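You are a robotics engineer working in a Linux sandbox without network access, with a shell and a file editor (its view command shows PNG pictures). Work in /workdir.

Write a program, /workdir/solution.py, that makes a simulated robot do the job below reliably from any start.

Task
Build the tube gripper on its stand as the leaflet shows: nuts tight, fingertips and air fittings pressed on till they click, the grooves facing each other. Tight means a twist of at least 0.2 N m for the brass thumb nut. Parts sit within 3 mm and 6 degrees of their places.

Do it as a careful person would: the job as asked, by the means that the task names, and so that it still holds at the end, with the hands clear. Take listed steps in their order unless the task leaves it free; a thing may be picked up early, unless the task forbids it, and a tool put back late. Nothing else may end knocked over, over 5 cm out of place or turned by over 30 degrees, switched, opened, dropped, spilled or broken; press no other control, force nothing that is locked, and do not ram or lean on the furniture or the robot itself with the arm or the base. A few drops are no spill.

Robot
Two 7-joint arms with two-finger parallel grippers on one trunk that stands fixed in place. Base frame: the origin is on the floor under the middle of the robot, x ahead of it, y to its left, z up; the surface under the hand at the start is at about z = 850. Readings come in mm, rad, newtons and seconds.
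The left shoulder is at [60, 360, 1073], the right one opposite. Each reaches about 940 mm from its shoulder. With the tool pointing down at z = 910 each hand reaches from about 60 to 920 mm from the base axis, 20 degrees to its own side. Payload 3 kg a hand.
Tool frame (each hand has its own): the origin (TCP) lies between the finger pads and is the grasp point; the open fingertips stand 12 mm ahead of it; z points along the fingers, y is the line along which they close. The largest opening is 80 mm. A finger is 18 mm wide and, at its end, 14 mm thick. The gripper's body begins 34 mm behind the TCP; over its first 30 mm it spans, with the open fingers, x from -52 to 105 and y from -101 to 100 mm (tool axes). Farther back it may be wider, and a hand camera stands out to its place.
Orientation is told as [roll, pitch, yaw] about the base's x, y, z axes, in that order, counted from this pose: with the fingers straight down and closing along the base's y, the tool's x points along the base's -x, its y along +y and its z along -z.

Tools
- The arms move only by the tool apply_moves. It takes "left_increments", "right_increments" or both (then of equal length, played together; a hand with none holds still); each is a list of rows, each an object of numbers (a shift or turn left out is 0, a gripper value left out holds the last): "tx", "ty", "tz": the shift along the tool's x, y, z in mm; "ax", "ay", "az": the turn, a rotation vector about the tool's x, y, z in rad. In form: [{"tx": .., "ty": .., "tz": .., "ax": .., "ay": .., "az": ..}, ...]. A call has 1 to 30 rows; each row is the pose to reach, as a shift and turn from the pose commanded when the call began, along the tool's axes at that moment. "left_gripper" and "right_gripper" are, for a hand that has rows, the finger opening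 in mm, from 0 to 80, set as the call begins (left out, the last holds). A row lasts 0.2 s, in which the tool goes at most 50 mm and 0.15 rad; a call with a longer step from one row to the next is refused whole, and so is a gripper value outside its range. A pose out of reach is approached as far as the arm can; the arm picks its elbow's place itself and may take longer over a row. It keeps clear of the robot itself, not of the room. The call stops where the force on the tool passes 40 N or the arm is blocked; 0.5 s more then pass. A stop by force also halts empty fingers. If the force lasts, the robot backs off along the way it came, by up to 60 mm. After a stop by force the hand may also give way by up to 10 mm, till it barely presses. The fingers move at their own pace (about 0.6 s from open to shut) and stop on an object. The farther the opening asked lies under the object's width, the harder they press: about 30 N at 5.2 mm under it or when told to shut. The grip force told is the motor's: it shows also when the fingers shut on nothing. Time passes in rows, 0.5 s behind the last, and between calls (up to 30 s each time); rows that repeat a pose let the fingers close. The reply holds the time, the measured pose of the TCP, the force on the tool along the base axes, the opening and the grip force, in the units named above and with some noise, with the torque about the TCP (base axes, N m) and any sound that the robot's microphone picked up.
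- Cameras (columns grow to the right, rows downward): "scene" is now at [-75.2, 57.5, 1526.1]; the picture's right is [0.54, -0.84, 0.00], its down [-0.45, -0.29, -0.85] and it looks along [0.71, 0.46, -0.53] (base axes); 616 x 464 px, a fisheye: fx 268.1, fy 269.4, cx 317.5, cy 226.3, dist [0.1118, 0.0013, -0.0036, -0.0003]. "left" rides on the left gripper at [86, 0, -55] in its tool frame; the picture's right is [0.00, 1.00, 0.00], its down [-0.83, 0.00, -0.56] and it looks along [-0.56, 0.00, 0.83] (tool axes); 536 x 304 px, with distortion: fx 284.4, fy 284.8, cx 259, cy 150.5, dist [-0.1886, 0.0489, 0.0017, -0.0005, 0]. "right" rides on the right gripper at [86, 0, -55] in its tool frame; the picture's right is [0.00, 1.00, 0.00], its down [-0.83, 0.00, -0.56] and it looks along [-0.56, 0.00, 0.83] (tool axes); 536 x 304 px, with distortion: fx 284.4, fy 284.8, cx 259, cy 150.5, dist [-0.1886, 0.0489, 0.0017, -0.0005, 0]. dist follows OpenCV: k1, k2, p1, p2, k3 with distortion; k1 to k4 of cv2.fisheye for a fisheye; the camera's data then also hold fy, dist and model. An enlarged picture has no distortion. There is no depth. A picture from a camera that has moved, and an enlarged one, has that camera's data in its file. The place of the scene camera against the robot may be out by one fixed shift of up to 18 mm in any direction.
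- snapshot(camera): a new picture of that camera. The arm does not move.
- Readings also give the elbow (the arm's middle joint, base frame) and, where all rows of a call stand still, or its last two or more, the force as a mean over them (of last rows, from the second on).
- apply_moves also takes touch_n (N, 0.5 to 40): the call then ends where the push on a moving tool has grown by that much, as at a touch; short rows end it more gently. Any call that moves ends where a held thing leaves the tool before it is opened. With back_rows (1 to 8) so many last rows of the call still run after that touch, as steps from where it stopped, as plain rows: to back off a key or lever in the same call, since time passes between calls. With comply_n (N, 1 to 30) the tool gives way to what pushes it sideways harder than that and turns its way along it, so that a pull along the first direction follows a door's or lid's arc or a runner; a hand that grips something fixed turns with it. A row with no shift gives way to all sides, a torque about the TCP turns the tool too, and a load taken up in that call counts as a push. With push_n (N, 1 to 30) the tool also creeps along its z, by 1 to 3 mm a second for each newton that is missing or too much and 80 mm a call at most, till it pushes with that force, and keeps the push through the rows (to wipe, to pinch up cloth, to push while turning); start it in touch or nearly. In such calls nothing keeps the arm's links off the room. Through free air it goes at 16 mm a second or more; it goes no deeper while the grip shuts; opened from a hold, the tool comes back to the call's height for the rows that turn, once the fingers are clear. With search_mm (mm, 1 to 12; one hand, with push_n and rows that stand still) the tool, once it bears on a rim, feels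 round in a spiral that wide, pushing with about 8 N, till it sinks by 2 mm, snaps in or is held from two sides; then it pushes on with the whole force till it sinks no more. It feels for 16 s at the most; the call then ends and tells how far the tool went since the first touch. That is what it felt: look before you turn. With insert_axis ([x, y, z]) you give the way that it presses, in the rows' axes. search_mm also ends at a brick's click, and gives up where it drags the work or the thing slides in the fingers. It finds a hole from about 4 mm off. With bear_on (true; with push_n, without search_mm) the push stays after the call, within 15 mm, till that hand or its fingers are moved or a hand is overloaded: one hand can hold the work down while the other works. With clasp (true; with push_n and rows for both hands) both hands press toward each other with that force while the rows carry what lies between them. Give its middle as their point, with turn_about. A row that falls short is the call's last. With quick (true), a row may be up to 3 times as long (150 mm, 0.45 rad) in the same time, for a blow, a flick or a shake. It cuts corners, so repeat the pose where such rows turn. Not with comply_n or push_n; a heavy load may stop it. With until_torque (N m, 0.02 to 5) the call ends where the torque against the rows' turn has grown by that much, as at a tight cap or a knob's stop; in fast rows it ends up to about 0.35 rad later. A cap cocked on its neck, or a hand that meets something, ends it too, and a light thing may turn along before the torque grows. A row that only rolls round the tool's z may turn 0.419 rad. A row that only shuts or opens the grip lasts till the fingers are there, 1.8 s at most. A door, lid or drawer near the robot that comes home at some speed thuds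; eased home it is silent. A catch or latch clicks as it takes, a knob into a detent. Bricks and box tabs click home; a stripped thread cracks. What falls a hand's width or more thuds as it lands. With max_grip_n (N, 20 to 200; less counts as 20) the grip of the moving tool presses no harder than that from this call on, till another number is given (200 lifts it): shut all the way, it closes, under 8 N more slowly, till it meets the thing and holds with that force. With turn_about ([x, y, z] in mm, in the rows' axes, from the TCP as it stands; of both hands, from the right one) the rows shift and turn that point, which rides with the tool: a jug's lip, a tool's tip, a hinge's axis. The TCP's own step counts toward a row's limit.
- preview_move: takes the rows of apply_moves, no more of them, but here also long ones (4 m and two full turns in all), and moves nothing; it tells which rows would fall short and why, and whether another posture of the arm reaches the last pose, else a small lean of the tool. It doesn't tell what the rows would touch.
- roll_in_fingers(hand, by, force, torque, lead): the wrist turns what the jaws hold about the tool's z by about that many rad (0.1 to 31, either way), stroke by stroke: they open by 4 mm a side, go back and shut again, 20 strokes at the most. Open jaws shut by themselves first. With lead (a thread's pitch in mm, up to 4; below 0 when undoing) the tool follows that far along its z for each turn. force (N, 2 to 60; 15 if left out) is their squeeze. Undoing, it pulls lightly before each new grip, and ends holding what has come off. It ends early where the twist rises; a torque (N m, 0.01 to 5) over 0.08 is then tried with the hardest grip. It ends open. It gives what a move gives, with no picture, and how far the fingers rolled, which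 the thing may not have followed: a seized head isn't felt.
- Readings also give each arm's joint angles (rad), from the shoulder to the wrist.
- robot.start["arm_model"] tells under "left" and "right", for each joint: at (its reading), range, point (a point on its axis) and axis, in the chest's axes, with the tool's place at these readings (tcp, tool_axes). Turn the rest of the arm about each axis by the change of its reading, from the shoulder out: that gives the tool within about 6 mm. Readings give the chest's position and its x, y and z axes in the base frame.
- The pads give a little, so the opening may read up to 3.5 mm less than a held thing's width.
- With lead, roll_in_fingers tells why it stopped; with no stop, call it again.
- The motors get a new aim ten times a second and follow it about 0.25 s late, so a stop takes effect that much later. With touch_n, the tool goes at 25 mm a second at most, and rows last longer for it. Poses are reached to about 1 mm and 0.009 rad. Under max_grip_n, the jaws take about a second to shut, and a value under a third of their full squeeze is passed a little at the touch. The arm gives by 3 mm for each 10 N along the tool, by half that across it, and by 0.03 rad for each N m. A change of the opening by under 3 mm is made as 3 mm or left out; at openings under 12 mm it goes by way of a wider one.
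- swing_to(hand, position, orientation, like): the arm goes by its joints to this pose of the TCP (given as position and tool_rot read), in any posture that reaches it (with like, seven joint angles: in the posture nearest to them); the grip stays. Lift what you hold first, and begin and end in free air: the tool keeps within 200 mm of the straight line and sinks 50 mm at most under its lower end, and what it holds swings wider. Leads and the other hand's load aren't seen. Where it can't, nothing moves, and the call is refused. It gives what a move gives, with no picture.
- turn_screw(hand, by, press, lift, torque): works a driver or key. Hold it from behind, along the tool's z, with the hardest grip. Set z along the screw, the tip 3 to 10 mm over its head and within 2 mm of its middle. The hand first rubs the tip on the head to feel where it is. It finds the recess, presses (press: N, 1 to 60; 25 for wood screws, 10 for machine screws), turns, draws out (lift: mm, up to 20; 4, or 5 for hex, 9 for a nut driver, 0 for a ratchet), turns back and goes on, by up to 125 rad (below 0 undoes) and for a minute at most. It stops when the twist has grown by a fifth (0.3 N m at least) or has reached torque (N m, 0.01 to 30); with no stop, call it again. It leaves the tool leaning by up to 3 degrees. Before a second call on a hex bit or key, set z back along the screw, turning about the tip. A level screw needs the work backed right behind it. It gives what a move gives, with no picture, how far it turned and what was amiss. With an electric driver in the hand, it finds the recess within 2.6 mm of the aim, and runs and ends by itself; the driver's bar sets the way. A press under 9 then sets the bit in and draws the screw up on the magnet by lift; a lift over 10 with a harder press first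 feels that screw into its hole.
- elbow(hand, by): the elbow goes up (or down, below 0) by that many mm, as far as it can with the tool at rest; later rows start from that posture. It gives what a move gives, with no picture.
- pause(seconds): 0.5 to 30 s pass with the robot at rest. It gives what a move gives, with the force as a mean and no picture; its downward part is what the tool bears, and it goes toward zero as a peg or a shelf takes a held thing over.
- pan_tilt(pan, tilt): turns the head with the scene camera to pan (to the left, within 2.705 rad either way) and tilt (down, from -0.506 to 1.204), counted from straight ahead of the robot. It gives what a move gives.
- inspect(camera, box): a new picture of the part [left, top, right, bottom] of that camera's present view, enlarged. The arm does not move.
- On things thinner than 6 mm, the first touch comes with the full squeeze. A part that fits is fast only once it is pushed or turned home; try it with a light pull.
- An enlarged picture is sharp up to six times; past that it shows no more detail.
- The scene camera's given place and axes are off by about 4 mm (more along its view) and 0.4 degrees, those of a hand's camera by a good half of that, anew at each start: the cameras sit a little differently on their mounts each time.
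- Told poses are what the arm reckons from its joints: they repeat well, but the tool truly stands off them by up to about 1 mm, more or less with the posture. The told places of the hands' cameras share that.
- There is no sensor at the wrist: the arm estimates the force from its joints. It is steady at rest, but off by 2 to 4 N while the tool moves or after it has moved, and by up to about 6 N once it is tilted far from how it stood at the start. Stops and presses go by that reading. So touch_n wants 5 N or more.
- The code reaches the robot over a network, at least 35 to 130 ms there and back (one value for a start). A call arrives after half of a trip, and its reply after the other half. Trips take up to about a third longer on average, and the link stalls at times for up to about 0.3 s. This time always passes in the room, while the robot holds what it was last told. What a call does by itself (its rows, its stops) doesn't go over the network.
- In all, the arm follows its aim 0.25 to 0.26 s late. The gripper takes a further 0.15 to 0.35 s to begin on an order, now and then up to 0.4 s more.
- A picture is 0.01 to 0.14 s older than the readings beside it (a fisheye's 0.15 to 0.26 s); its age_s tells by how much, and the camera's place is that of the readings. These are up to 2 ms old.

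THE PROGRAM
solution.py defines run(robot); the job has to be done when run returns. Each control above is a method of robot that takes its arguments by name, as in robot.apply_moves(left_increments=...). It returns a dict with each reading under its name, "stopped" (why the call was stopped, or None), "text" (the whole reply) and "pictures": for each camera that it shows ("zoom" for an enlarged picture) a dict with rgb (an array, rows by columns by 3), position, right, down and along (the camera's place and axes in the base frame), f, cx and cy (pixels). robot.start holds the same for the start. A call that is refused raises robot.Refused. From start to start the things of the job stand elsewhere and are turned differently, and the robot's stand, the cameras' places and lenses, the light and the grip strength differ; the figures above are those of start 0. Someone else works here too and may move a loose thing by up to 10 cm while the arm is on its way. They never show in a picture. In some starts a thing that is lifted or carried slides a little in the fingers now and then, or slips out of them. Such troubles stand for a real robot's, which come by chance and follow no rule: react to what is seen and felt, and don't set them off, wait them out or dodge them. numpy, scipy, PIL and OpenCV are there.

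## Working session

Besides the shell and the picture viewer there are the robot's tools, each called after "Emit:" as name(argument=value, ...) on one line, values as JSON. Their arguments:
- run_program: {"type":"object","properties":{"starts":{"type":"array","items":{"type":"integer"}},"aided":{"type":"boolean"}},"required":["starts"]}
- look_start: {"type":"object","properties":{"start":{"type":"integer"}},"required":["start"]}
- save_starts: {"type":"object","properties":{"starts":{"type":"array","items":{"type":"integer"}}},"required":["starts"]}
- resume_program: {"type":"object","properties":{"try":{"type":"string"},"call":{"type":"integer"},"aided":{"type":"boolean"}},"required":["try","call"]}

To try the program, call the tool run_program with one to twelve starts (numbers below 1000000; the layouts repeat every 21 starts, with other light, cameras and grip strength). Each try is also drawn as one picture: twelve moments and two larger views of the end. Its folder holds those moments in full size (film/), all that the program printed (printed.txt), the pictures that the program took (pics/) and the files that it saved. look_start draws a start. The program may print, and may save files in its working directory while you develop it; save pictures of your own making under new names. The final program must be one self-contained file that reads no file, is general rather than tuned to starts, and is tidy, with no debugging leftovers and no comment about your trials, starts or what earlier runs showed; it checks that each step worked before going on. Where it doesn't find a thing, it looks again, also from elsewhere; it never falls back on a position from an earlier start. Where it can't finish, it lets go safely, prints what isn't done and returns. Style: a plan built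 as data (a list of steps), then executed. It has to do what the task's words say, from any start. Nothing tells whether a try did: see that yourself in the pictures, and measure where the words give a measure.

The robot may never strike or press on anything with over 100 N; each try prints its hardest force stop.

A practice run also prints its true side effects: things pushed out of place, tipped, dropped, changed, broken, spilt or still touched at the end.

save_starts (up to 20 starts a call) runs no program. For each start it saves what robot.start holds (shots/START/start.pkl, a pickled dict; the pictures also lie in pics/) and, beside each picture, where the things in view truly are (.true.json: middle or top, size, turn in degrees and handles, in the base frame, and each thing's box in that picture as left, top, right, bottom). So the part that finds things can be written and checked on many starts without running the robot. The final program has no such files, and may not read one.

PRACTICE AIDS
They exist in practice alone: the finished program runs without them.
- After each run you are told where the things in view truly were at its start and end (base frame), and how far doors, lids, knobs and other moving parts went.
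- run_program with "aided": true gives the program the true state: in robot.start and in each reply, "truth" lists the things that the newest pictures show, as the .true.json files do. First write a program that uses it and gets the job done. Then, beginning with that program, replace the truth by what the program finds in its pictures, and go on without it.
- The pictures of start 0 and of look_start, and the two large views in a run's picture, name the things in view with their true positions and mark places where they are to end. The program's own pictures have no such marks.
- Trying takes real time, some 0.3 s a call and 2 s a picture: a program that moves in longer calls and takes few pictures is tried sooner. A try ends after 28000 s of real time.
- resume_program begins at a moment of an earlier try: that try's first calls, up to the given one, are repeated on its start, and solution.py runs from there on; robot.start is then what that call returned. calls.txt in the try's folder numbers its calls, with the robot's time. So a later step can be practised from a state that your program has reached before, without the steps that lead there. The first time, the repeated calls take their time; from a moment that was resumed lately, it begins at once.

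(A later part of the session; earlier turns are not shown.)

```bash
cd /workdir; cat src/70_scout.py
```

```text
# ---------------------------------------------------------------- getting about and looking

POSTS = (  # for a survey, on either side: the camera's x and y over the board, the hand's pitch, and the x and radius of each picture
    (-350, 520, -0.3, [(0, 500)]),
    (-350, 170, -0.3, [(0, 500)]),
    (-200, 110, 0.1, [(-130, 115), (90, 150)]),
    (-200, 320, 0.1, [(-130, 115), (90, 150)]),
    (-250, 205, 0.45, [(-290, 120)]),
)


class Stuck(Exception):
    """The job cannot go on."""


class Blocked(Stuck):
    """An arm did not get where it was sent."""


class Astray(Exception):
    """The part is not where it should be; the argument is where it was last."""


def on_board(pose):
    """The pose set level on the board."""
    return frame((*pose[:2, 3], BOARD), heading(pose[:2, 0]) * Z_AXIS)


def check_hold(arm):
    if not arm.holding:
        raise Astray(arm.pose[:3, 3])


class Workplace:
    """The two arms and what they know of the bench; built is the stand with all that is on it, and work is its pose."""

    def __init__(self, robot):
        self.robot, self.terrain = robot, Terrain()
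        self.arms = [Arm(robot, "left"), Arm(robot, "right")]
        self.board, self.work, self.built = None, None, STAND.shape
        self.scans, self.surveys, self.work_lost = [], 0, True

    @property
    def front(self):
        """The part of the bench between the robot and the board, where both arms reach well."""
        return put(self.board, (-205, 0, 0)) * (1, 0, 1)

    def free_spots(self, kind):
        return islice(self.terrain.free_spots(self.front, kind.shape.radius), 3)

    def park(self, arm):
        if not arm.at(arm.home, 30):
            self.cross(arm, arm.home)

    def travel(self, arm, target, load=NOTHING, jaws=None):
        """Bring the hand, with the load's points in it, down on the target, while the other arm keeps out of the way."""
        for other in self.arms:
            if other is not arm:
                self.park(other)
        self.cross(arm, target, load, jaws)

    def cross(self, arm, target, load=NOTHING, jaws=None):
        """Go to the target directly or, failing that, by way of the arm's home or, with a load, of the front of the bench."""
        detour = from_reading(self.front + 100 * Z_AXIS, (0, 0, 0)) if len(load) else arm.home
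        for attempt, stations in enumerate(([target], [detour, target], [detour, target])):
            if attempt == 2:
                self.draw_in(arm, load)
            if all(self.hop(arm, station, load, jaws) for station in stations):
                return
            say('by way of home')  # dev
        arm.misses += [target] * 3
        raise Blocked("found no clear way for the arm")

    def draw_in(self, arm, load):
        """Bring the hand a little nearer to its shoulder, where the arm has more play, rising as far as the things on the way demand."""
        poses = moved(arm.pose, np.outer((20, 40, 60), unit((arm.chain.shoulder - arm.pose[:3, 3]) * (1, 1, 0))))
        rise = max(-self.terrain.headroom(poses, arm.gap, ROOMY, load).min(), 0) * Z_AXIS
        say('HOP draw in', rise)  # dev
        arm.follow([moved(arm.pose, rise), moved(poses[-1], rise)], 10, touch_n=15)

    def hop(self, arm, target, load, jaws):
        """Go up, across and down to the target; tells whether the hand got there."""
        arm.unlock()
        route = find_route(arm, self.terrain, arm.pose, target, load)
        if route is None:
            return False
        for leg, options in ((route[:1], {}), (route[1:], {}), (target[None], {"touch_n": 15})):
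            stopped = None if len(leg) == 1 and arm.at(leg[0], 3) else arm.follow(leg, 25, jaws=jaws, **options)
            if len(load):
                check_hold(arm)
            wrist = arm.chain.wrist(arm.joints[None])[0] + (target - arm.pose)[:3, 3]
            if stopped or not arm.at(leg[-1], 8) or (len(leg) > 1 and self.terrain.above(wrist, 45) < 75):
                say('HOP', stopped, (arm.pose - leg[-1])[:3, 3], turn_of(inv(arm.pose) @ leg[-1]), arm.joints, arm.chain.solve(leg[-1:])[0][0])  # dev
                return False
        if jaws is not None and abs(arm.gap - jaws) > 2:
            arm.jaws(jaws)
        if target is arm.home:
            arm.swing(arm.home)
        return True

    def map_ground(self, built=None):
        """Make the terrain's ground of the board and the work, as it is built by now unless told otherwise."""
        self.terrain.build([thing for thing in ((BOARD_SHAPE, self.board), (built or self.built, self.work)) if thing[1] is not None])

    def look(self, arm, point, radius):
        """A picture of a loose part, which the work may hide in places."""
        view = arm.look(point, radius)
        if self.work is not None:
            view.blinds += self.built.solids_at(self.work)
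        return view

    def scan(self, arm, targets, base, lowest=0):
        """Map what is round each target (point, radius) from the hand's pose and two more, base mm off; gives each target's views."""
        post = arm.pose
        shots = [[arm.look(*target) for target in targets]]
        for way in (CAMERA[:3, 0], 0.8 * CAMERA[:3, 1]):
            shift = base * post[:3, :3] @ way
            within_reach = arm.chain.solve(moved(post, shift)[None])[1][0] >= 0
            arm.follow([moved(post, shift if within_reach else shift * (-1, -1, 0))])
            shots.append([arm.look(*target) for target in targets])
        for views in zip(*shots):
            height = views[0].eye[2] - TABLE
            points, colours = cloud_of(views, 0.45 * height, 3 * height)
            self.terrain.add(points[points[:, 2] > lowest], colours[points[:, 2] > lowest])
        return list(zip(*shots))

    def rescan(self, arm, spot, radius, base):
        """Replace what is known of the low things round the spot."""
        old = len(self.terrain.points)
        views = self.scan(arm, [(spot, radius)], base)[0]
        points = self.terrain.points
        stale = (np.arange(len(points)) < old) & (points[:, 2] < TABLE + 80) & (norm(points[:, :2] - spot[:2], axis=1) < 1.5 * radius)
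        stale[stale] = np.all([view.shows(points[stale]) for view in views], 0)
        self.terrain.forget(stale)
        self.scans.append(views)

    def prepare(self):
        for arm in self.arms:
            arm.swing(arm.home)
        for arm in self.arms:
            for turn in (0.5, -0.5, 0):
                if arm.calibrate():
                    break
                arm.follow([arm.home @ spin(Z_AXIS, turn)])
        self.board = self.spot_board()
        self.survey()
        self.find_work()

    def spot_board(self):
        """The kit's board, roughly, as the head's camera sees it."""
        for pan in (0.15, -0.15, 0.45):
            self.robot.pan_tilt(pan=pan, tilt=0.66)
            view = View(self.robot.inspect(camera="scene", box=[188, 126, 448, 326])["pictures"]["zoom"])
            grey = np.median(view.image, axis=(0, 1))
            green = ndimage.binary_opening(coloured(view.image * grey.mean() / grey, "green"), iterations=2)
            labels = ndimage.label(ndimage.binary_dilation(green, iterations=14))[0] * green
            if green.any():
                patch = np.argwhere(labels == np.bincount(labels[green]).argmax())[:, ::-1]
                corners = cv2.boxPoints(cv2.minAreaRect(np.float32(view.on_level(patch, BOARD)[:, :2])))
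                short, long = sorted(np.diff(corners[:3], axis=0), key=norm)
                say('board', corners.mean(0), norm(short), norm(long))  # dev
                if abs(norm(short) - 250) < 50 and abs(norm(long) - 620) < 60:
                    across = long * np.sign(long[1])
                    return frame((*corners.mean(0), BOARD), (heading(across) - np.pi / 2) * Z_AXIS)
        raise Stuck("did not find the kit's board")

    def survey(self):
        """Map the whole bench round the board, each time from somewhat other places."""
        self.terrain.forget(np.ones(len(self.terrain.points), bool))
        views, aside = [], (0, 70, -70)[self.surveys % 3]
        self.surveys += 1
        for (side, arm), (x, y, slant, sights) in product(zip((1, -1), self.arms), POSTS):
            post = from_reading((0, 0, 0), (0, slant, 0))
            post[:3, 3] = put(self.board, (x, side * y + aside, 345)) - put(post, CAMERA[:3, 3])
            while strain(arm, post[None], self.terrain)[0] > 1 and post[0, 3] > 350:
                post[:3, 3] += 20 * unit(arm.home[:3, 3] - post[:3, 3])
            with suppress(Blocked):
                self.travel(arm, post, jaws=80)
                targets = [(put(self.board, (ahead, side * y, 0)), radius) for ahead, radius in sights]
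                if slant < 0:
                    self.scan(arm, targets, 60, TABLE + 45)
                else:
                    views += [some[0] for some in self.scan(arm, targets, 60)]
        if not views:
            raise Stuck("could not look over the bench")
        self.scans = [views]
        for reaches in ((25, 18, 12, 8, 5, 3, 2), (12, 8, 5, 3, 2, 1.5)):
            guesses = [self.board, *moved(self.board, reaches[0] * circle(6))]
            self.board = best_fit(BOARD_SHAPE, guesses, views, slack=(20, 20, 0.01, 1e-4, 1e-4, 0.1), reaches=reaches).pose
        self.map_ground()
        say('survey', self.board[:3, 3], np.degrees(heading(self.board[:3, 0])), len(self.terrain.points))  # dev
        keep('terrain', self)  # dev

    def points_on(self, shape, pose, within):
        """Which of the seen points lie on the shape at that pose."""
        near = norm(self.terrain.points - put(pose, shape.middle), axis=1) < shape.radius + within
        near[near] = depth_in(put(inv(pose), self.terrain.points[near]), shape.solids) > -within
        return near

    def merit(self, kind, fit):
        """How well the fit speaks for a loose part: less so if it cuts into the work, and not at all if it is a piece of the work."""
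        if self.work is None:
            return fit.share * fit.hue
        pose, shape = inv(self.work) @ fit.pose, kind.shape
        core, edges = (depth_in(put(pose, points), self.built.solids).max() for points in ([shape.middle, kind.core], shape.edges[:, :3]))
        return fit.share * fit.hue * (0 if core > -3 else 0.8 if edges > 1.5 else 1)

    def likely_spots(self, kind):
        """Where the latest pictures seem to show a part of that kind, with the merit of each."""
        ranked, radius, points, loose = [], kind.shape.radius, self.terrain.points, self.terrain.loose()
        for spot in self.terrain.candidates(kind, (np.abs(put(inv(self.board), points)[:, :2]) < (400, 540)).all(1)):
            ring = spot + 0.6 * radius * circle(4)
            scans = [[view for view in views if view.shows(ring).sum() > 2] for views in self.scans]
            if any(scans):
                views = [views for views in scans if views][-1][:3]
                fit = kind.recognise(views, spot, 0.7 * radius + 3, self.terrain.levels(spot, radius)[:2], False)
                middle = put(fit.pose, kind.shape.middle)
                about = loose & (norm(points[:, :2] - middle[:2], axis=1) < 1.3 * radius)
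                alone = (self.points_on(kind.shape, fit.pose, 6)[about].sum() + 1) / (about.sum() + 1)
                off_board = norm(np.maximum(np.abs(put(inv(self.board), spot)[:2]) - (200, 400), 0))
                merit = self.merit(kind, fit)
                ranked.append((merit * (0.4 + 0.6 * alone) / (1 + off_board / 200), middle if merit > 0.45 else spot))
        say('likely', kind.name, [(round(float(m), 2), p[:2].round().tolist()) for m, p in sorted(ranked, key=lambda e: -e[0])[:4]])  # dev
        return ranked

    def approach(self, spot, radius, distance, margin):
        """Bring the nearest arm that can see the spot to its first viewpoint; gives that arm and its second viewpoint, or None."""
        for farther, arm in product((1, 1.25, 1.5), sorted(self.arms, key=lambda arm: norm(arm.chain.shoulder - spot))):
            posts = viewpoints(arm, self.terrain, spot, radius, farther * distance, margin)
            if posts is not None:
                self.travel(arm, posts[0], jaws=80)
                return arm, posts[1]
        say('no viewpoints', spot)  # dev
        return None, None

    def remap(self, spot):
        """Map the surroundings of the spot anew."""
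        arm = self.approach(spot, 25, 340, 45)[0]
        if arm is not None:
            self.rescan(arm, spot, 150, 45)

    def examine(self, kind, spot, centred=False):
        """Look closely at the spot from two sides and map it anew; the pose of the part of that kind there, or None."""
        shape, span = kind.shape, 0.3 * kind.shape.radius + 10
        arm, other_side = self.approach(spot, shape.radius, 175 + 1.3 * shape.radius, WIDE)
        if arm is None:
            return None
        views = [self.look(arm, spot, shape.radius + span)]
        self.rescan(arm, spot, shape.radius + 60, 25)
        self.travel(arm, other_side)
        views.append(self.look(arm, spot, shape.radius + span))
        floors = self.terrain.levels(spot, shape.radius)
        fit = kind.recognise(views, spot, span, floors, True)
        show('examine ' + arm.side, kind, fit, views)  # dev
        merit, middle = self.merit(kind, fit), put(fit.pose, shape.middle)
        if 0.5 < merit < 0.72 and norm((middle - spot)[:2]) > span and not centred:
            return self.examine(kind, middle, True)
        if merit < 0.55 or fit.score < 1.2 * shape.radius:
            arm.misses.append(other_side)
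            return None
        self.terrain.forget(self.points_on(shape, fit.pose, max(6, shape.radius / 7)))
        drop = min(floors - put(fit.pose, shape.corners)[:, 2].min(), key=abs)
        return moved(fit.pose, drop * (abs(drop) < 3.5) * Z_AXIS)

    def sightings(self, kind, hint):
        """Poses of loose parts of that kind: sought at the hint, then wherever pictures suggest one, then after a new survey."""
        def promise(merit, spot):
            off = np.inf if hint is None else norm(spot - hint)
            return merit * (1.5 if off < 150 else 1) + 0.4 * np.exp(-off / 60) - 0.5 * sum(norm(spot - other) < 15 for other in tried)

        tried = []
        for attempt, least in enumerate((0.1, 0.0, -0.5)):
            if attempt:
                self.survey()
            for _ in range(5):
                options = [(1, hint)] if hint is not None and not tried else self.likely_spots(kind)
                merit, spot = max(options, key=lambda option: promise(*option), default=(-1, None))
                if spot is None or promise(merit, spot) < least:
                    break
                tried.append(spot)
                pose = self.examine(kind, spot)
                if pose is not None:
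                    yield pose
                elif merit > 0.5:
                    self.remap(spot)
        raise Stuck(f"found no {kind.name} that a hand could take")

    def find_work(self):
        """Find the stand, with all that is on it; till then, what was known of it counts as seen points."""
        hint = put(self.board if self.work is None else self.work, self.built.middle * (0, 0, 1))
        if self.work is not None:
            points = put(self.work, self.built.points)
            self.terrain.add(points, np.full_like(points, 255))
        self.work = None
        self.map_ground()
        self.work, self.work_lost = on_board(next(self.sightings(replace(STAND, shape=self.built), hint))), False
        self.map_ground()
```

```bash
cd /workdir; cat src/55_arm.py src/64_planner.py
```

```text
# ---------------------------------------------------------------- one arm with its hand and camera

class Arm:
    def __init__(self, robot, side):
        start = robot.start
        self.robot, self.side, self.reading = robot, side, start
        self.chain = Chain(start["arm_model"][side], from_axes(*start["chest axes"], start["chest position"]))
        self.lens = start["pictures"][side]
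        self.offset, self.correction = np.zeros(3), np.eye(4)
        self.clicked, self.misses = False, []  # in the present step: whether a click was heard, and the poses at which something failed
        self.home = from_reading((420, np.sign(self.chain.shoulder[1]) * 470, 1200), (0, 0, 0))

    @property
    def pose(self):
        return from_reading(self.offset + self.reading[self.side + "_position"], self.reading[self.side + "_tool_rot"])

    @property
    def gap(self):
        return self.reading[self.side + "_finger_gap"]

    @property
    def joints(self):
        return np.array(self.reading[self.side + "_joint angles"])

    @property
    def push(self):
        """The force with which the hand bears down."""
        return self.reading[self.side + "_wrist_force"][2]

    @property
    def holding(self):
        return self.gap > 4 and self.reading[self.side + "_grasp_force"] > 10

    def at(self, pose, within):
        """Whether the hand is within so many mm of the pose, and turned to match."""
        miss = inv(self.pose) @ pose
        return norm(miss[:3, 3]) < within and norm(turn_of(miss)) < within / 50

    def rows(self, steps, jaws=None, **options):
        """Play one call of steps, each a pose in the tool's present frame; tells why it was stopped, if it was."""
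        rows = [dict(zip(("tx", "ty", "tz", "ax", "ay", "az"), [*step[:3, 3].tolist(), *turn_of(step).tolist()])) for step in steps]
        if jaws is not None:
            options[self.side + "_gripper"] = float(np.clip(jaws, 0, 80))
        self.reading = self.robot.apply_moves(**{self.side + "_increments": rows}, **options)
        self.clicked |= any(sound in self.reading["text"].partition("heard:")[2] for sound in ("snap", "click"))
        return self.reading["stopped"]

    def follow(self, poses, stride=40, **options):
        """Go through the poses along straight lines, stride mm a row."""
        route = [self.pose]
        for pose in poses:
            step = inv(route[-1]) @ pose
            count = int(max(norm(step[:3, 3]) / stride, norm(turn_of(step)) / 0.13)) + 1
            route.extend(between(route[-1], pose, np.arange(1, count + 1) / count))
        route = np.array(route + route[-1:])
        for first in range(0, len(route) - 1, 22):
            stopped = self.rows(inv(route[first]) @ route[first + 1:first + 23], **options)
            if stopped:
                return stopped

    def settle(self, pose):
        """Go to a pose near by, and make up for what the arm falls short of it."""
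        for _ in range(3):
            if self.follow([pose], 15) or self.at(pose, 0.3):
                break

    def lift(self, height):
        self.follow([moved(self.pose, height * Z_AXIS)], 15)

    def jaws(self, gap):
        self.rows([np.eye(4)] * 3, gap)

    def roll(self, angle, pace=0.38, **options):
        """Turn the hand about its own axis, by pace a row."""
        count = int(abs(angle) / pace) + 1
        return self.rows(spin(Z_AXIS, angle * np.arange(1, count + 1) / count), **options)

    def swing(self, pose):
        """Go to the pose by the joints, which also brings them back to their easiest posture."""
        like = self.chain.solve(pose[None])[0][0]
        if np.abs(self.joints - like).max() > 0.4 or not self.at(pose, 10):
            with suppress(self.robot.Refused):
                self.robot.swing_to(hand=self.side, position=pose[:3, 3].tolist(), orientation=to_angles(pose).tolist(), like=like.tolist())
            self.reading = self.robot.pause(seconds=0.5)
            say('swung', self.side, self.joints)  # dev

    def unlock(self):
        """Bend the elbow again if it has been stretched straight."""
        if self.joints[3] < 0.45:
            say('HOP unlock', self.joints)  # dev
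            self.swing(moved(self.pose, 40 * unit(self.chain.shoulder - self.pose[:3, 3]) + 15 * Z_AXIS))

    def picture(self, middle, zoom):
        """An enlarged picture of the camera's view about that pixel."""
        size = np.array(self.lens["rgb"].shape[1::-1])
        half = size / 2 / np.clip(zoom, 1, 6)
        middle = np.clip(middle, half, size - half)
        box = np.concatenate([middle - half, middle + half]).round().astype(int).tolist()
        picture = self.robot.inspect(camera=self.side, box=box)["pictures"]["zoom"]
        self.offset = self.offset + picture["position"] - put(self.pose, CAMERA[:3, 3])
        return View(picture, self.correction, pads_shape(self.gap).solids_at(self.pose))

    def look(self, point, radius):
        """An enlarged picture of what lies within radius of the point."""
        local = put(inv(self.pose @ CAMERA @ self.correction), point)
        flat = local[:2] / local[2]
        bend = 1 + self.lens["dist"][0] * (flat @ flat) + self.lens["dist"][1] * (flat @ flat) ** 2
        middle = self.lens["f"] * bend * flat + (self.lens["cx"], self.lens["cy"])
        return self.picture(middle, self.lens["rgb"].shape[0] / 2 / (self.lens["f"] * radius / local[2]))

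    def calibrate(self):
        """Find how the camera sits on its mount from where it sees the hand's own pads; tells whether it saw them well."""
        self.correction = np.eye(4)
        self.jaws(80)
        views = [self.look(put(self.pose, (0, side * 45, 1)), 16) for side in (-1, 1)]
        for view in views:
            view.pose, view.blinds = CAMERA, ()
        pads = pads_shape(self.gap)
        guesses = frame(np.array(list(product((-4.5, -1.5, 1.5, 4.5), (-4.5, -1.5, 1.5, 4.5), range(-9, 10, 3)))) @ CAMERA[:3, :3].T)
        fit = best_fit(pads, guesses, views, slack=(3, 3, 3, 0.003, 0.003, 0.003))
        say('calibrate', fit.share)  # dev
        if fit.sure:
            self.correction = inv(fit.pose @ CAMERA) @ CAMERA
        return fit.share > 0.72
# ---------------------------------------------------------------- choosing hands, grasps and ways

STEEPEST = 1.0  # the most that a hand ever leans, rad
REGRASP = 4.0  # the drawback of putting a part down on the way


@dataclass
class Move:
    """An arm takes the part at source with that grasp and width, and brings it to target: its place if final, else a rest."""
    arm: Arm
    source: np.ndarray
    grasp: np.ndarray
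    width: float
    target: np.ndarray
    final: bool


def strain(arm, tools, terrain):
    """How awkward each of these poses is for the arm: more so if it is like one that failed, and infinitely if it cannot be reached."""
    keys = np.round(np.hstack([tools[:, :3, 3] / 12, tools[:, :3, 1:3].reshape(-1, 6) * 14]))
    _, distinct, same = np.unique(keys, axis=0, return_index=True, return_inverse=True)
    angles, room = arm.chain.solve(tools[distinct])
    room = np.minimum(room, (np.minimum(angles - arm.chain.low, arm.chain.high - angles)[:, [3, 5, 6]] - (0.08, 0.35, 0.15)).min(1))
    possible = (room > 0.05) & (terrain.above(arm.chain.wrist(angles), 45) > 62)
    doubt = sum(2 * np.exp(-np.square((tools - miss)[:, :3] / (0.5, 0.5, 0.5, 80)).sum((1, 2))) for miss in arm.misses)
    twist = 4 * np.maximum(np.abs(angles[:, 4]) - 1.2, 0) + 0.1 * np.abs(angles[:, 6])
    return np.where(possible, 5 * np.maximum(0.35 - room, 0) + twist, np.inf)[same] + doubt


def hand_costs(arms, terrain, kind, poses, lean, skew):
    """The drawback of each arm holding the part at each pose with each grasp; lean and skew limit the slope of the hand and its jaws."""
    grasps, widths, _ = kind.grasps
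    slant = np.arccos(np.clip(-poses[:, 2, :3] @ grasps[:, :3, 2].T, -1, 1))
    slope = np.abs(poses[:, 2, :3] @ grasps[:, :3, 1].T)
    pose, grasp = np.nonzero((slant < lean) & (slope < skew))
    free = terrain.headroom(poses[pose] @ grasps[grasp], widths[grasp], TIGHT) > 0
    pose, grasp = pose[free], grasp[free]
    tools = poses[pose] @ grasps[grasp]
    cramped = np.clip(-terrain.headroom(tools, widths[grasp], ROOMY) / 4, 0, 1.5)
    costs = np.full((len(arms),) + slant.shape, np.inf, np.float32)
    for cost, arm in zip(costs, arms):
        if len(tools):
            cost[pose, grasp] = strain(arm, tools, terrain) + cramped + slant[pose, grasp] ** 2 + 3 * slope[pose, grasp]
    return costs


def take_costs(arms, terrain, kind, pose):
    return hand_costs(arms, terrain, kind, kind.alike(pose), STEEPEST, 0.72)


def seat_costs(arms, terrain, kind, place):
    return hand_costs(arms, terrain, kind, moved(kind.alike(place), kind.proud * Z_AXIS), kind.lean, 0.05)


def rests_at(kind, spot):
    """The part's ways to rest on the spot: for each, the poses that look like it and the poses from which it settles into it."""
    for up in kind.rests:
        upright = kind.round and abs(up[2]) > 0.5
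        tilts = frame(turn=[side * kind.tilt * axis for axis in np.eye(3) for side in (-1, 1) if abs(axis @ up) < 0.5])[:4 * (kind.tilt > 0)]
        for turn in round_the_clock(1 if upright else 8) @ with_up(up):
            turns = kind.alike(turn)[::2 if upright else 12]
            yield kind.resting(turns, spot), kind.resting((turns[:, None] @ tilts).reshape(-1, 4, 4), spot)


def choose_move(arms, terrain, kind, pose, place, spots, early):
    """The first move of the easiest way to bring the part to its place, by way of rests on one of the spots if need be, or if it is early."""
    grasps, widths, own = kind.grasps
    sources, places = kind.alike(pose), kind.alike(place)
    takes = take_costs(arms, terrain, kind, pose)
    seats = seat_costs(arms, terrain, kind, place)
    direct = seats + (np.inf if early else 0)
    targets, onward = places, direct
    while (takes.min(1) + onward.min(1) + own).min() > (REGRASP + 2 if targets is places else 100):
        spot = next(spots, None)
        if spot is None or np.isinf(takes.min()):
            return None
        rests = list(rests_at(kind, spot))
        targets = np.concatenate([places] + [poses for rest in rests for poses in rest])
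        state = np.concatenate([np.full(len(poses), index) for index, rest in enumerate(rests) for poses in rest])
        tilted = np.concatenate([np.full(len(poses), index == 1) for rest in rests for index, poses in enumerate(rest)])
        costs = hand_costs(arms, terrain, kind, targets[len(places):], STEEPEST, 0.05)
        onward = direct
        for _ in range(4):
            value = np.full(len(rests), np.inf)
            np.minimum.at(value, state[~tilted], (costs[:, ~tilted] + (np.minimum(onward.min(1), seats.min(1)) + own)[:, None]).min((0, 2)))
            onward = np.concatenate([direct, costs + np.float32(value[state] + REGRASP + 0.3 * tilted)[:, None]], 1)
    total = takes.min(1) + onward.min(1) + own
    arm, grasp = np.unravel_index(total.argmin(), total.shape)
    target = onward[arm, :, grasp].argmin()
    return Move(arms[arm], sources[takes[arm, :, grasp].argmin()], grasps[grasp], widths[grasp], targets[target], target < len(places))


def crossing(start, end, winding):
    """Poses from start to end, with the hand's lean and its turn about the vertical each changing evenly."""
    level = [tipped_to(pose, Z_AXIS, -Z_AXIS) for pose in (start, end)]
    leans = [turn_of(pose @ inv(flat)) for pose, flat in zip((start, end), level)]
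    turn = turn_of(level[1] @ inv(level[0]))[2]
    turn -= winding * 2 * np.pi * np.sign(turn)
    count = int(max(norm(end[:3, 3] - start[:3, 3]) / 20, np.hypot(turn, norm(leans[1] - leans[0])) / 0.12)) + 2
    poses = frame(turn=np.linspace(*leans, count)) @ spin(Z_AXIS, np.linspace(0, turn, count)) @ level[0]
    poses[:, :3, 3] = np.linspace(start[:3, 3], end[:3, 3], count)
    return poses


def find_route(arm, terrain, start, end, load):
    """The poses by which the hand gets from above start to above end, clear of all things; None if the arm cannot follow them."""
    ramp = -30.0 * np.maximum(np.abs(np.arange(-12, 13)) - 1, 0)
    stretched = arm.chain.solve(start[None])[1][0] < 0.15
    for margin, winding in product((WIDE, ROOMY), (0, 1)):
        poses = crossing(start, end, winding)
        lowest = put(poses, np.vstack([HAND, FINGERS, load]))[..., 2].min(1)
        room = np.minimum(terrain.headroom(poses, arm.gap if len(load) else 80, margin, load), lowest - BOARD - 35)
        room = np.minimum(room, terrain.above(arm.chain.wrist(arm.chain.solve(poses)[0]), 45) - 70)
        needed = ndimage.grey_dilation(poses[:, 2, 3] - np.minimum(room, 0), structure=ramp, mode="nearest")
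        poses[:, 2, 3] = np.minimum(np.maximum.accumulate(needed), np.maximum.accumulate(needed[::-1])[::-1])
        angles, room = arm.chain.solve(poses)
        excused = stretched & (norm(poses[:, :3, 3] - start[:3, 3], axis=1) < 80)
        if (excused | (room >= 0)).all() and np.abs(np.diff(angles, axis=0)).max() < 0.6:
            return poses


def leaning(pitches):
    """Turns of the hand all round the clock at each of these pitches, and the pitch of each."""
    turns = round_the_clock(24) @ spin(Y_AXIS, np.array(pitches))[:, None] @ from_reading((0, 0, 0), (0, 0, 0))
    return turns.reshape(-1, 4, 4), np.repeat(pitches, 24)


def choose_touch(arms, terrain, spot, axis, way):
    """The arm and the pose of its hand that put the fingertips on the spot, astride the axis, and can go on along the way; None if none can."""
    tools, pitches = leaning((0, 0.2, -0.2, 0.35, -0.35, 0.5, -0.5))
    tools[:, :3, 3] = spot - 12 * tools[:, :3, 2] + 9 * np.sign(tools[:, 2:3, 0].round(2)) * tools[:, :3, 0]
    tight, roomy = (np.minimum(*(terrain.headroom(poses, 0, margin) for poses in (tools, moved(tools, way)))) for margin in (0, ROOMY))
    own = np.where(tight > 0, np.clip(-roomy / 4, 0, 1.5), np.inf) + 2 * np.abs(pitches) + 4 * np.abs(tools[:, :3, 1] @ axis)
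    costs = np.array([own + strain(arm, tools, terrain) + norm(arm.pose - tools, axis=(1, 2)) / 300 for arm in arms])
    arm, tool = np.unravel_index(costs.argmin(), costs.shape)
    if np.isfinite(costs.min()):
        return arms[arm], tools[tool]


def viewpoints(arm, terrain, spot, radius, distance, margin):
    """Two poses from which the arm's camera sees the spot from well apart; None if it has no such poses."""
    tools, pitches = leaning((0.3, 0.1, -0.1, -0.35))
    along = (tools @ CAMERA)[:, :3, 2]
    tools[:, :3, 3] = spot - distance * along - (tools @ CAMERA)[:, :3, 3]
    rays = spot - np.arange(1.2 * radius, distance, 4)[:, None] * along[:, None]
    cost = strain(arm, tools, terrain) + np.where(terrain.headroom(tools, 80, margin) > 0, 0, np.inf)
    cost += 3 * (terrain.above(rays, ROOMY) < 0) + np.abs(pitches - 0.1)
    pairs = cost + 1.5 * cost[:, None] + 6 * np.maximum(0.9 - np.arccos(np.clip(along @ along.T, -1, 1)), 0)
    if pairs.min() < 14:
        return tools[list(np.unravel_index(pairs.argmin(), pairs.shape))]
```

```bash
cd /workdir; cat src/80_job.py
```

```text
# ---------------------------------------------------------------- handling the parts

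TOUCH, HARDEST = 7.0, 33.0  # N
TWIST = 0.22  # N m
STROKE = 1.8  # rad by which the hand turns a nut between two grips


@dataclass(eq=False)
class Step:
    name: str
    kind: Kind
    place: np.ndarray  # in the stand's frame
    fix: str = ""  # "screw" or "press", if the part has to be made fast
    early_from: np.ndarray = None  # if given, the part that lies there is only brought into the open for now

    @property
    def early(self):
        return self.early_from is not None


class Job(Workplace):
    def __init__(self, robot):
        super().__init__(robot)
        self.slid_to = []  # where parts were meant to get to by sliding

    def early_steps(self):
        """Steps for the parts that seem to lie where the growing gripper may wall them in, or where they are in the hand's way."""
        steps = []
        for step in {step.kind.name: step for step in PLAN[1:]}.values():
            for merit, spot in self.likely_spots(step.kind):
                behind, aside, _ = spot - self.work[:3, 3]
                awkward = (abs(aside) < 190 and 20 < behind < 220) or self.in_the_way(step.kind, spot)
                if merit > 0.4 and awkward and all(norm(spot - other.early_from) > 15 for other in steps):
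                    steps.append(replace(step, name=f"{step.kind.name} into the open", early_from=spot))
        return steps

    def in_the_way(self, kind, middle):
        """Whether this is a sensor that stands right before the stand, where the hand may have to lean with an air fitting."""
        behind, aside, _ = middle - self.work[:3, 3]
        return kind is SENSOR and middle[2] > BOARD + 11 and abs(aside) < 70 and -170 < behind < -50

    def do(self, step):
        """Get a part to where the step wants it and make it fast, starting over whenever something turns out otherwise."""
        shape, hint = step.kind.shape, step.early_from
        for arm in self.arms:
            arm.clicked, arm.misses = False, []
        for _ in range(16):
            try:
                if self.work_lost:
                    self.find_work()
                pose = self.advance(step, hint)
                hint = put(pose, shape.middle)
                if self.arrived(step, pose):
                    return self.remap(hint) if step.early else self.finish(step)
            except Astray as astray:
                say('ASTRAY', astray.args)  # dev
                hint = self.terrain.under(astray.args[0], shape.radius / 2)
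            except Blocked:
                say('BLOCKED'); checkpoint(self, 'blocked')  # dev
                continue
        raise Stuck(f"could not fit the {step.kind.name}")

    def advance(self, step, hint):
        """Find a part for the step and bring it one move nearer to its place; gives its pose then."""
        kind, place = step.kind, self.work @ step.place
        if hint is not None and norm((hint - put(place, kind.shape.middle))[:2]) < 15 and self.check_seat(step):
            return self.work @ step.place
        for pose in self.sightings(kind, hint):
            if self.arrived(step, pose):
                return pose
            move = choose_move(self.arms, self.terrain, kind, pose, place, self.free_spots(kind), step.early)
            if move is not None:
                show_move(kind, move)  # dev
                return self.carry_out(step, move)
            say('NO MOVE'); checkpoint(self, 'nomove', step, pose)  # dev
            if np.isfinite(seat_costs(self.arms, self.terrain, kind, place).min()):
                for way in self.ways_out(kind, pose):
                    with suppress(Blocked):
                        return self.slide(kind, pose, way)
            for spot in (put(pose, kind.shape.middle), place[:3, 3]):
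                self.remap(spot)

    def ways_out(self, kind, pose):
        """Shifts along the ground for a part that no hand can take: first those not yet tried that lead to where one can."""
        def rank(way):
            tried = sum(norm(put(pose, kind.shape.middle) + way - goal) < 12 for goal in self.slid_to)
            return tried, np.isinf(take_costs(self.arms, self.terrain, kind, moved(pose, 1.5 * way)).min())

        return sorted(self.terrain.open_ways(put(pose, kind.shape.corners), 20 + kind.shape.radius / 2, self.front)[:6], key=rank)

    def arrived(self, step, pose):
        """Whether a part at this pose is in the step's place or, for an early step, where the finished gripper leaves it easy to take."""
        if not step.early:
            return self.seated(step, pose)
        self.map_ground(FINISHED)
        cost = (take_costs(self.arms, self.terrain, step.kind, pose) + step.kind.grasps[2]).min()
        self.map_ground()
        say('future cost', cost)  # dev
        return cost < 3 and not self.in_the_way(step.kind, put(pose, step.kind.shape.middle))

    def finish(self, step):
        """Make the seated part fast, and count it as a piece of the work."""
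        if step.fix == "screw":
            self.tighten(step)
        if step.fix == "press":
            self.press(step)
        self.built = self.built.joined(step.kind.shape, step.place)
        self.map_ground()

    def carry_out(self, step, move):
        """Make the move, or put the part back if it cannot be made; gives the part's pose then."""
        with suppress(Blocked):
            self.take(step.kind, move)
            if not move.final:
                return self.put_down(step.kind, move, move.target)
            if self.install(step, move):
                return self.work @ step.place
        say('PUT BACK', move.arm.holding)  # dev
        if not move.arm.holding:
            return move.source
        move.arm.misses.append(move.target @ move.grasp)
        return self.put_back(step.kind, move)

    def seated(self, step, pose):
        """Whether a part at this pose is in the step's place, made fast or not."""
        kind, off = step.kind, inv(self.work @ step.place) @ pose
        shift = put(off, kind.shape.middle) - kind.shape.middle
        turn = np.arccos(min(off[2, 2], 1)) if kind.round else norm(turn_of(off))
        return norm(shift - np.clip(shift[2], 0, kind.proud) * Z_AXIS) < 2.5 and turn < 0.1

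    def take(self, kind, move):
        """Look at the part once more from just above it, and grip it."""
        arm, shape, pose = move.arm, kind.shape, move.source
        tool, middle = pose @ move.grasp, put(pose, shape.middle)
        over = unit(Z_AXIS - tool[2, 1] * tool[:3, 1]) * max(put(pose, shape.corners)[:, 2].max() - tool[2, 3] + 20, 20)
        self.travel(arm, moved(tool, over), jaws=move.width + SPARE)
        views = [self.look(arm, middle, shape.radius + 8)]
        guesses = nudged(shape, pose, 3 * np.eye(3)[:2])
        fit = best_fit(shape, guesses, views, slack=(2, 2, 1.5, 0.01, 0.01, 0.1), reaches=FINE)
        show('pregrasp', kind, fit, views, pose)  # dev
        arm.misses.append(tool)
        if fit.share * fit.hue < 0.42:
            raise Astray(middle)
        tool = fit.pose @ move.grasp
        arm.settle(moved(tool, over))
        arm.follow([tool], 5, touch_n=TOUCH)
        miss = (inv(tool) @ arm.pose)[:3, 3]
        if norm(miss) < 2.5:
            arm.jaws(0)
        say('descent', arm.reading['stopped'], miss, 'gap', arm.gap, move.width)  # dev
        move.grasp = move.grasp @ frame(miss * (1, 0, 1))
        if not arm.holding or abs(arm.gap - move.width) > 4:
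            self.let_go(kind, move)
            raise Astray(middle)
        arm.misses.pop()

    def check_grasp(self, kind, move):
        """Correct the grasp to how the camera shows the part in the hand now."""
        check_hold(move.arm)
        tool, shape = move.arm.pose, kind.shape
        pose = tool @ inv(move.grasp)
        views = [self.look(move.arm, put(pose, shape.middle), shape.radius + 5)]
        _, y, z = tool[:3, :3].T
        firm = moved(pose, np.outer((-1.5, 0, 1.5, 3), z))
        slipped = [*moved(pose, np.outer((-3, 4.5, 6, 7.5, 9, 10.5), z)), *nudged(shape, pose, turns=[0.08 * y, 0.16 * y])]
        options = dict(slack=(0.6, 1, 0.8, 0.02, 0.035, 0.02), axes=tool[:3, :3], reaches=FINE[1:])
        fit, other = (best_fit(shape, guesses, views, **options) for guesses in (firm, slipped))
        if other.share > fit.share + 0.08:
            fit = other
        show('in hand', kind, fit, views, pose)  # dev
        if fit.sure:
            move.grasp = inv(fit.pose) @ tool

    def put_down(self, kind, move, pose):
        """Set the part down at that pose and let go; gives its pose then."""
        self.travel(move.arm, moved(pose @ move.grasp, 15 * Z_AXIS), put(inv(move.grasp), kind.shape.points))
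        self.check_grasp(kind, move)
        move.arm.follow([pose @ move.grasp], 3, touch_n=TOUCH)
        return self.let_go(kind, move)

    def put_back(self, kind, move):
        """Set the part down where it was taken or, failing that, on a free spot; gives its pose then."""
        poses = np.concatenate([kind.resting(round_the_clock(8) @ move.source, spot) for spot in self.free_spots(kind)] + [move.source[None]])
        tools = poses @ move.grasp
        costs = strain(move.arm, tools, self.terrain) + np.maximum(-self.terrain.headroom(tools, move.width, TIGHT), 0)
        for pose in (move.source, *poses[np.argsort(costs)[:4]]):
            with suppress(Blocked):
                return self.put_down(kind, move, pose)
        raise Stuck(f"could not put the {kind.name} down")

    def let_go(self, kind, move):
        """Open the hand and lift it clear; gives the part's pose."""
        arm = move.arm
        pose = arm.pose @ inv(move.grasp)
        arm.jaws(move.width + SPARE)
        arm.lift(max(put(pose, kind.shape.corners)[:, 2].max() - arm.pose[2, 3], 0) + 25)
        return pose

    def hover(self, kind, pose, spot, way, gap):
        """Bring the fingertips, gap apart, over a spot at the part, from which they can go on along the way; gives the arm and its pose there."""
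        choice = choose_touch(self.arms, self.terrain, spot, pose[:3, 2], way)
        if choice is None:
            raise Blocked(f"could not get at the {kind.name}")
        arm, tool = choice
        self.travel(arm, moved(tool, ((kind.top(pose) - spot)[2] + 12) * Z_AXIS), jaws=gap)
        return arm, tool

    def touch(self, kind, pose, way, gap):
        """Put the fingertips, gap apart, on top of the part, so that they can follow it along the way; gives the arm."""
        arm, tool = self.hover(kind, pose, kind.top(pose), way, gap)
        arm.settle(moved(tool, 6 * Z_AXIS))
        felt = arm.follow([moved(tool, -(kind.proud + 7) * Z_AXIS)], 2, touch_n=TOUCH)
        say('touch', arm.side, felt, (arm.pose - tool)[:3, 3], 'slant', np.degrees(np.arccos(min(1, -tool[2, 2]))), 'heading', np.degrees(heading(-tool[:3, 0])), arm.push)  # dev
        if not felt or arm.pose[2, 3] > tool[2, 3] + 4:
            arm.misses.append(tool)
            arm.lift(30)
            raise Astray(put(pose, kind.shape.middle))
        return arm

    def slide(self, kind, pose, way):
        """Slide a part that no hand can take along the way, a small one under the fingertips and a large one before them; gives its pose then."""
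        if kind.shape.radius < 25:
            arm = self.touch(kind, pose, way, 7)
            arm.follow([moved(arm.pose, way)], 3, push_n=TOUCH)
        else:
            arm, tool = self.hover(kind, pose, kind.behind(pose, way), way, 0)
            arm.follow([tool, moved(tool, way), moved(tool, 0.9 * way)], 4, touch_n=2 * TOUCH)
        say('dragged', way, arm.reading['stopped'])  # dev
        self.slid_to.append(put(pose, kind.shape.middle) + way)
        arm.lift(kind.shape.radius / 2 + 20)
        return moved(pose, 0.7 * way)

    def sight_work(self, view):
        """Correct the pose of the work from this view; tells whether it is about where it was."""
        guesses = nudged(self.built, on_board(self.work), 2 * np.eye(3)[:2])
        fit = best_fit(self.built, guesses, [view], slack=(2, 2, 0.6, 0.001, 0.001, 0.02), reaches=FINE[:-1])
        show('work', replace(STAND, shape=self.built), fit, [view], self.work)  # dev
        if fit.sure:
            self.work = fit.pose
            self.map_ground()
        return fit.sure

    def install(self, step, move):
        """Set the held part in its place and let go; tells whether it went in, and still holds it if not."""
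        kind, arm = step.kind, move.arm
        place = inv(self.work) @ move.target
        for _ in range(3):
            home = self.line_up(kind, move, place)
            if home is None:
                return False
            checkpoint(self, 'over', step, move, None, home)  # dev
            if self.lower(kind, arm, home):
                self.let_go(kind, move)
                if step.fix == "press" or self.shows_seated(step, arm):
                    return True
                raise Astray(put(move.target, kind.shape.middle))
        return False

    def line_up(self, kind, move, place):
        """Sight the work past the held part and bring the part over its place; gives the hand's pose with the part home, if it can take it."""
        arm, shape, held = move.arm, kind.shape, inv(move.grasp)
        load, target = put(held, shape.points), self.work @ place
        aside = 0.8 * shape.radius * np.sign(put(held, shape.middle)[1] + 1e-3) * Y_AXIS
        posts = moved(target @ move.grasp @ frame(np.outer((1, -1, 0), aside)), (kind.entry + 10) * Z_AXIS)
        beside = posts[np.isinf(strain(arm, posts, self.terrain)).argmin()]
        beside[2, 3] -= min(self.terrain.headroom(beside[None], move.width, ROOMY, load)[0], 0)
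        self.travel(arm, beside, load)
        view = arm.look(put(target, kind.entry * Z_AXIS), max(45, shape.radius))
        view.blinds += shape.solids_at(arm.pose @ held)
        if not self.sight_work(view):
            self.work_lost = True
            return None
        arm.follow([moved(self.work @ place @ move.grasp, (arm.pose - target @ move.grasp)[2, 3] * Z_AXIS)], 15)
        self.check_grasp(kind, move)
        home = self.work @ place @ move.grasp
        say('room', self.terrain.headroom(moved(home, 2.5 * circle(8)), move.width, 0).max())  # dev
        if self.terrain.headroom(moved(home, 2.5 * circle(8)), move.width, 0).max() < -kind.proud - 3:
            return None
        arm.settle(moved(home, (kind.entry + 3) * Z_AXIS))
        return home

    def lower(self, kind, arm, home):
        """Lower the hand towards home, feeling round if the part rests on a rim; tells whether it went in."""
        def is_in():
            check_hold(arm)
            return arm.pose[2, 3] - home[2, 3] < max(kind.proud + 2.5, 4.5)

        arm.follow([moved(home, -2 * Z_AXIS)], 2, touch_n=TOUCH)
        say('lower', arm.reading['stopped'], (arm.pose - home)[:3, 3], arm.reading[arm.side + '_wrist_force'])  # dev
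        if not is_in():
            arm.rows([np.eye(4)] * 3, push_n=11, search_mm=4, insert_axis=(-arm.pose[2, :3]).tolist())
            say('search', (arm.pose - home)[:3, 3], arm.reading['text'].split(']')[-1].replace('\n', ' | ')[:250])  # dev
        return is_in()

    def shows_seated(self, step, arm):
        """Whether the arm's camera shows a part in the step's place."""
        kind, shape = step.kind, step.kind.shape
        seat = moved(step.place, kind.proud * Z_AXIS)
        view = arm.look(put(self.work @ seat, shape.middle), max(45, shape.radius + 10))
        pads, view.blinds = view.blinds, view.blinds + shape.solids_at(self.work @ seat)
        self.sight_work(view)
        view.blinds, seat = pads + self.built.solids_at(self.work), self.work @ seat
        guesses = nudged(shape, seat, [2 * Z_AXIS, 4 * Z_AXIS])
        fit = best_fit(shape, guesses, [view], slack=(0.3, 0.3, 2, 0.03, 0.03, 0.03), reaches=FINE[1:])
        show('seat', step.kind, fit, [view], self.work @ step.place)  # dev
        return fit.sure and self.seated(step, fit.pose)

    def check_seat(self, step):
        """Whether a look from either of two sides shows a part in the step's place."""
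        shape = step.kind.shape
        arm, other_side = self.approach(put(self.work @ step.place, shape.middle), shape.radius, 175 + 1.3 * shape.radius, WIDE)
        if arm is None:
            return False
        if self.shows_seated(step, arm):
            return True
        self.travel(arm, other_side)
        return self.shows_seated(step, arm)

    def press(self, step):
        """Push the part home under the shut fingertips, harder and harder, till it clicks."""
        kind = step.kind
        for _ in range(3):
            if any(arm.clicked for arm in self.arms):
                return
            arm = self.touch(kind, moved(self.work @ step.place, kind.proud * Z_AXIS), -kind.proud * Z_AXIS, 0)
            arm.misses.append(arm.pose)
            top = arm.pose  # dev
            for _ in range(14):
                if arm.clicked or arm.push > HARDEST or arm.rows([frame(-2 * arm.pose[2, :3])] * 3):
                    break
                say('push', (arm.pose - top)[:3, 3], arm.reading[arm.side + '_wrist_force'], arm.reading.get('heard'))  # dev
            arm.lift(45)
        if not any(arm.clicked for arm in self.arms) and not self.check_seat(step):
            raise Astray(put(self.work @ step.place, kind.shape.middle))

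    def tighten(self, step):
        """Turn the nut down, in strokes that keep the hand clear of the finger, till it sinks no more and stands the twist."""
        shape, place = step.kind.shape, self.work @ step.place
        starts = place @ frame(20 * Z_AXIS) @ round_the_clock(2) @ spin(Y_AXIS, np.pi) @ spin(Z_AXIS, -STROKE / 2)
        sweep = spin(Z_AXIS, np.linspace(0, STROKE, 7))
        arm, start = min(product(self.arms, starts), key=lambda option: strain(option[0], option[1] @ sweep, self.terrain).max()
                         + 5 * (self.terrain.headroom(option[1] @ sweep, 25, TIGHT).min() < 0) + norm(option[0].pose - option[1]) / 200)
        self.travel(arm, moved(start, 25 * Z_AXIS), jaws=34)
        arm.follow([start], 4, touch_n=TOUCH)
        pose = moved(place, step.kind.proud * Z_AXIS)
        for count in range(12):
            arm.settle(start)
            views = [arm.look(put(pose, shape.middle), 22)]
            guesses = nudged(shape, pose, [1.5 * Z_AXIS] + [4 * Z_AXIS] * (count == 0))
            fit = best_fit(shape, guesses, views, slack=(0.02, 1, 2, 0.01, 0.01, 0.01), axes=start[:3, :3], reaches=FINE[1:])
            show('nut', step.kind, fit, views, pose)  # dev
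            if not fit.sure:
                break
            sunk, pose = pose[2, 3] - fit.pose[2, 3], fit.pose
            down = count > 0 and sunk < 0.45 and pose[2, 3] - place[2, 3] < 2.5
            if down and any(self.stroke(arm, pace=0.1, until_torque=TWIST) for _ in range(4)):
                return arm.lift(30)
            for _ in range(4):
                self.stroke(arm)
        arm.misses.append(start)
        arm.lift(30)
        raise Astray(put(place, shape.middle))

    def stroke(self, arm, **options):
        """Grip the nut, turn it, let go and turn back; tells whether the turn was stopped."""
        start = arm.pose
        arm.jaws(0)
        stopped = arm.roll(STROKE, **options)
        if options: say('proof', stopped, turn_of(inv(start) @ arm.pose)[2])  # dev
        arm.jaws(34)
        arm.roll(turn_of(inv(arm.pose) @ start)[2])
        return stopped

    def clear_off(self):
        """Set down whatever a hand still holds, and bring both hands home."""
        for arm in self.arms:
            with suppress(Stuck, self.robot.Refused):
                if arm.holding:
                    arm.follow([moved(arm.pose, (TABLE - arm.pose[2, 3]) * Z_AXIS)], 5, touch_n=TOUCH)
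                    arm.jaws(arm.gap + SPARE)
                self.park(arm)


def on_body(x, y, z, turn=0):
    """A place told in the body's frame, in the frame of the stand."""
    return frame((x, y - 3.5, z + 16.5), turn * Z_AXIS)


PLAN = [
    Step("body on the stand", BODY, on_body(0, 0, 0)),
    Step("right finger", FINGER_KIND, on_body(11, 16, 46.8)),
    Step("left finger", FINGER_KIND, on_body(-11, 16, 46.8, np.pi)),
    Step("right thumb nut", NUT, on_body(58, 16, 56), "screw"),
    Step("left thumb nut", NUT, on_body(-58, 16, 56), "screw"),
    Step("right fingertip", TIP, on_body(13.1, 16, 89), "press"),
    Step("left fingertip", TIP, on_body(-13.1, 16, 89, np.pi), "press"),
    Step("right air fitting", FITTING, on_body(18, -26, 9), "press"),
    Step("left air fitting", FITTING, on_body(-18, -26, 9), "press"),
    Step("right jaw sensor", SENSOR, on_body(54, -26, 4)),
    Step("left jaw sensor", SENSOR, on_body(-54, -26, 4)),
]
FINISHED = reduce(lambda shape, step: shape.joined(step.kind.shape, step.place), PLAN, STAND.shape)


def run(robot):
    robot = Counted(robot)  # dev
    job, left = Job(robot), list(PLAN)
    try:
        job.prepare()
        left = job.early_steps() + left
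        while left:
            checkpoint(job, 'step', len(PLAN) - len(left))  # dev
            say('=====', left[0].name)  # dev
            try:
                job.do(left[0])
            except Stuck:
                say('FAILED', left[0].name)  # dev
                if not left[0].early:
                    raise
                job.clear_off()
            left.pop(0)
    except (Stuck, robot.Refused) as trouble:
        print("Stopped:", trouble)
        checkpoint(job, 'stuck'); keep('stuck', job)  # dev
    job.clear_off()
    print("Not done: " + ", ".join(step.name for step in left) if left else "The gripper is built.")
```

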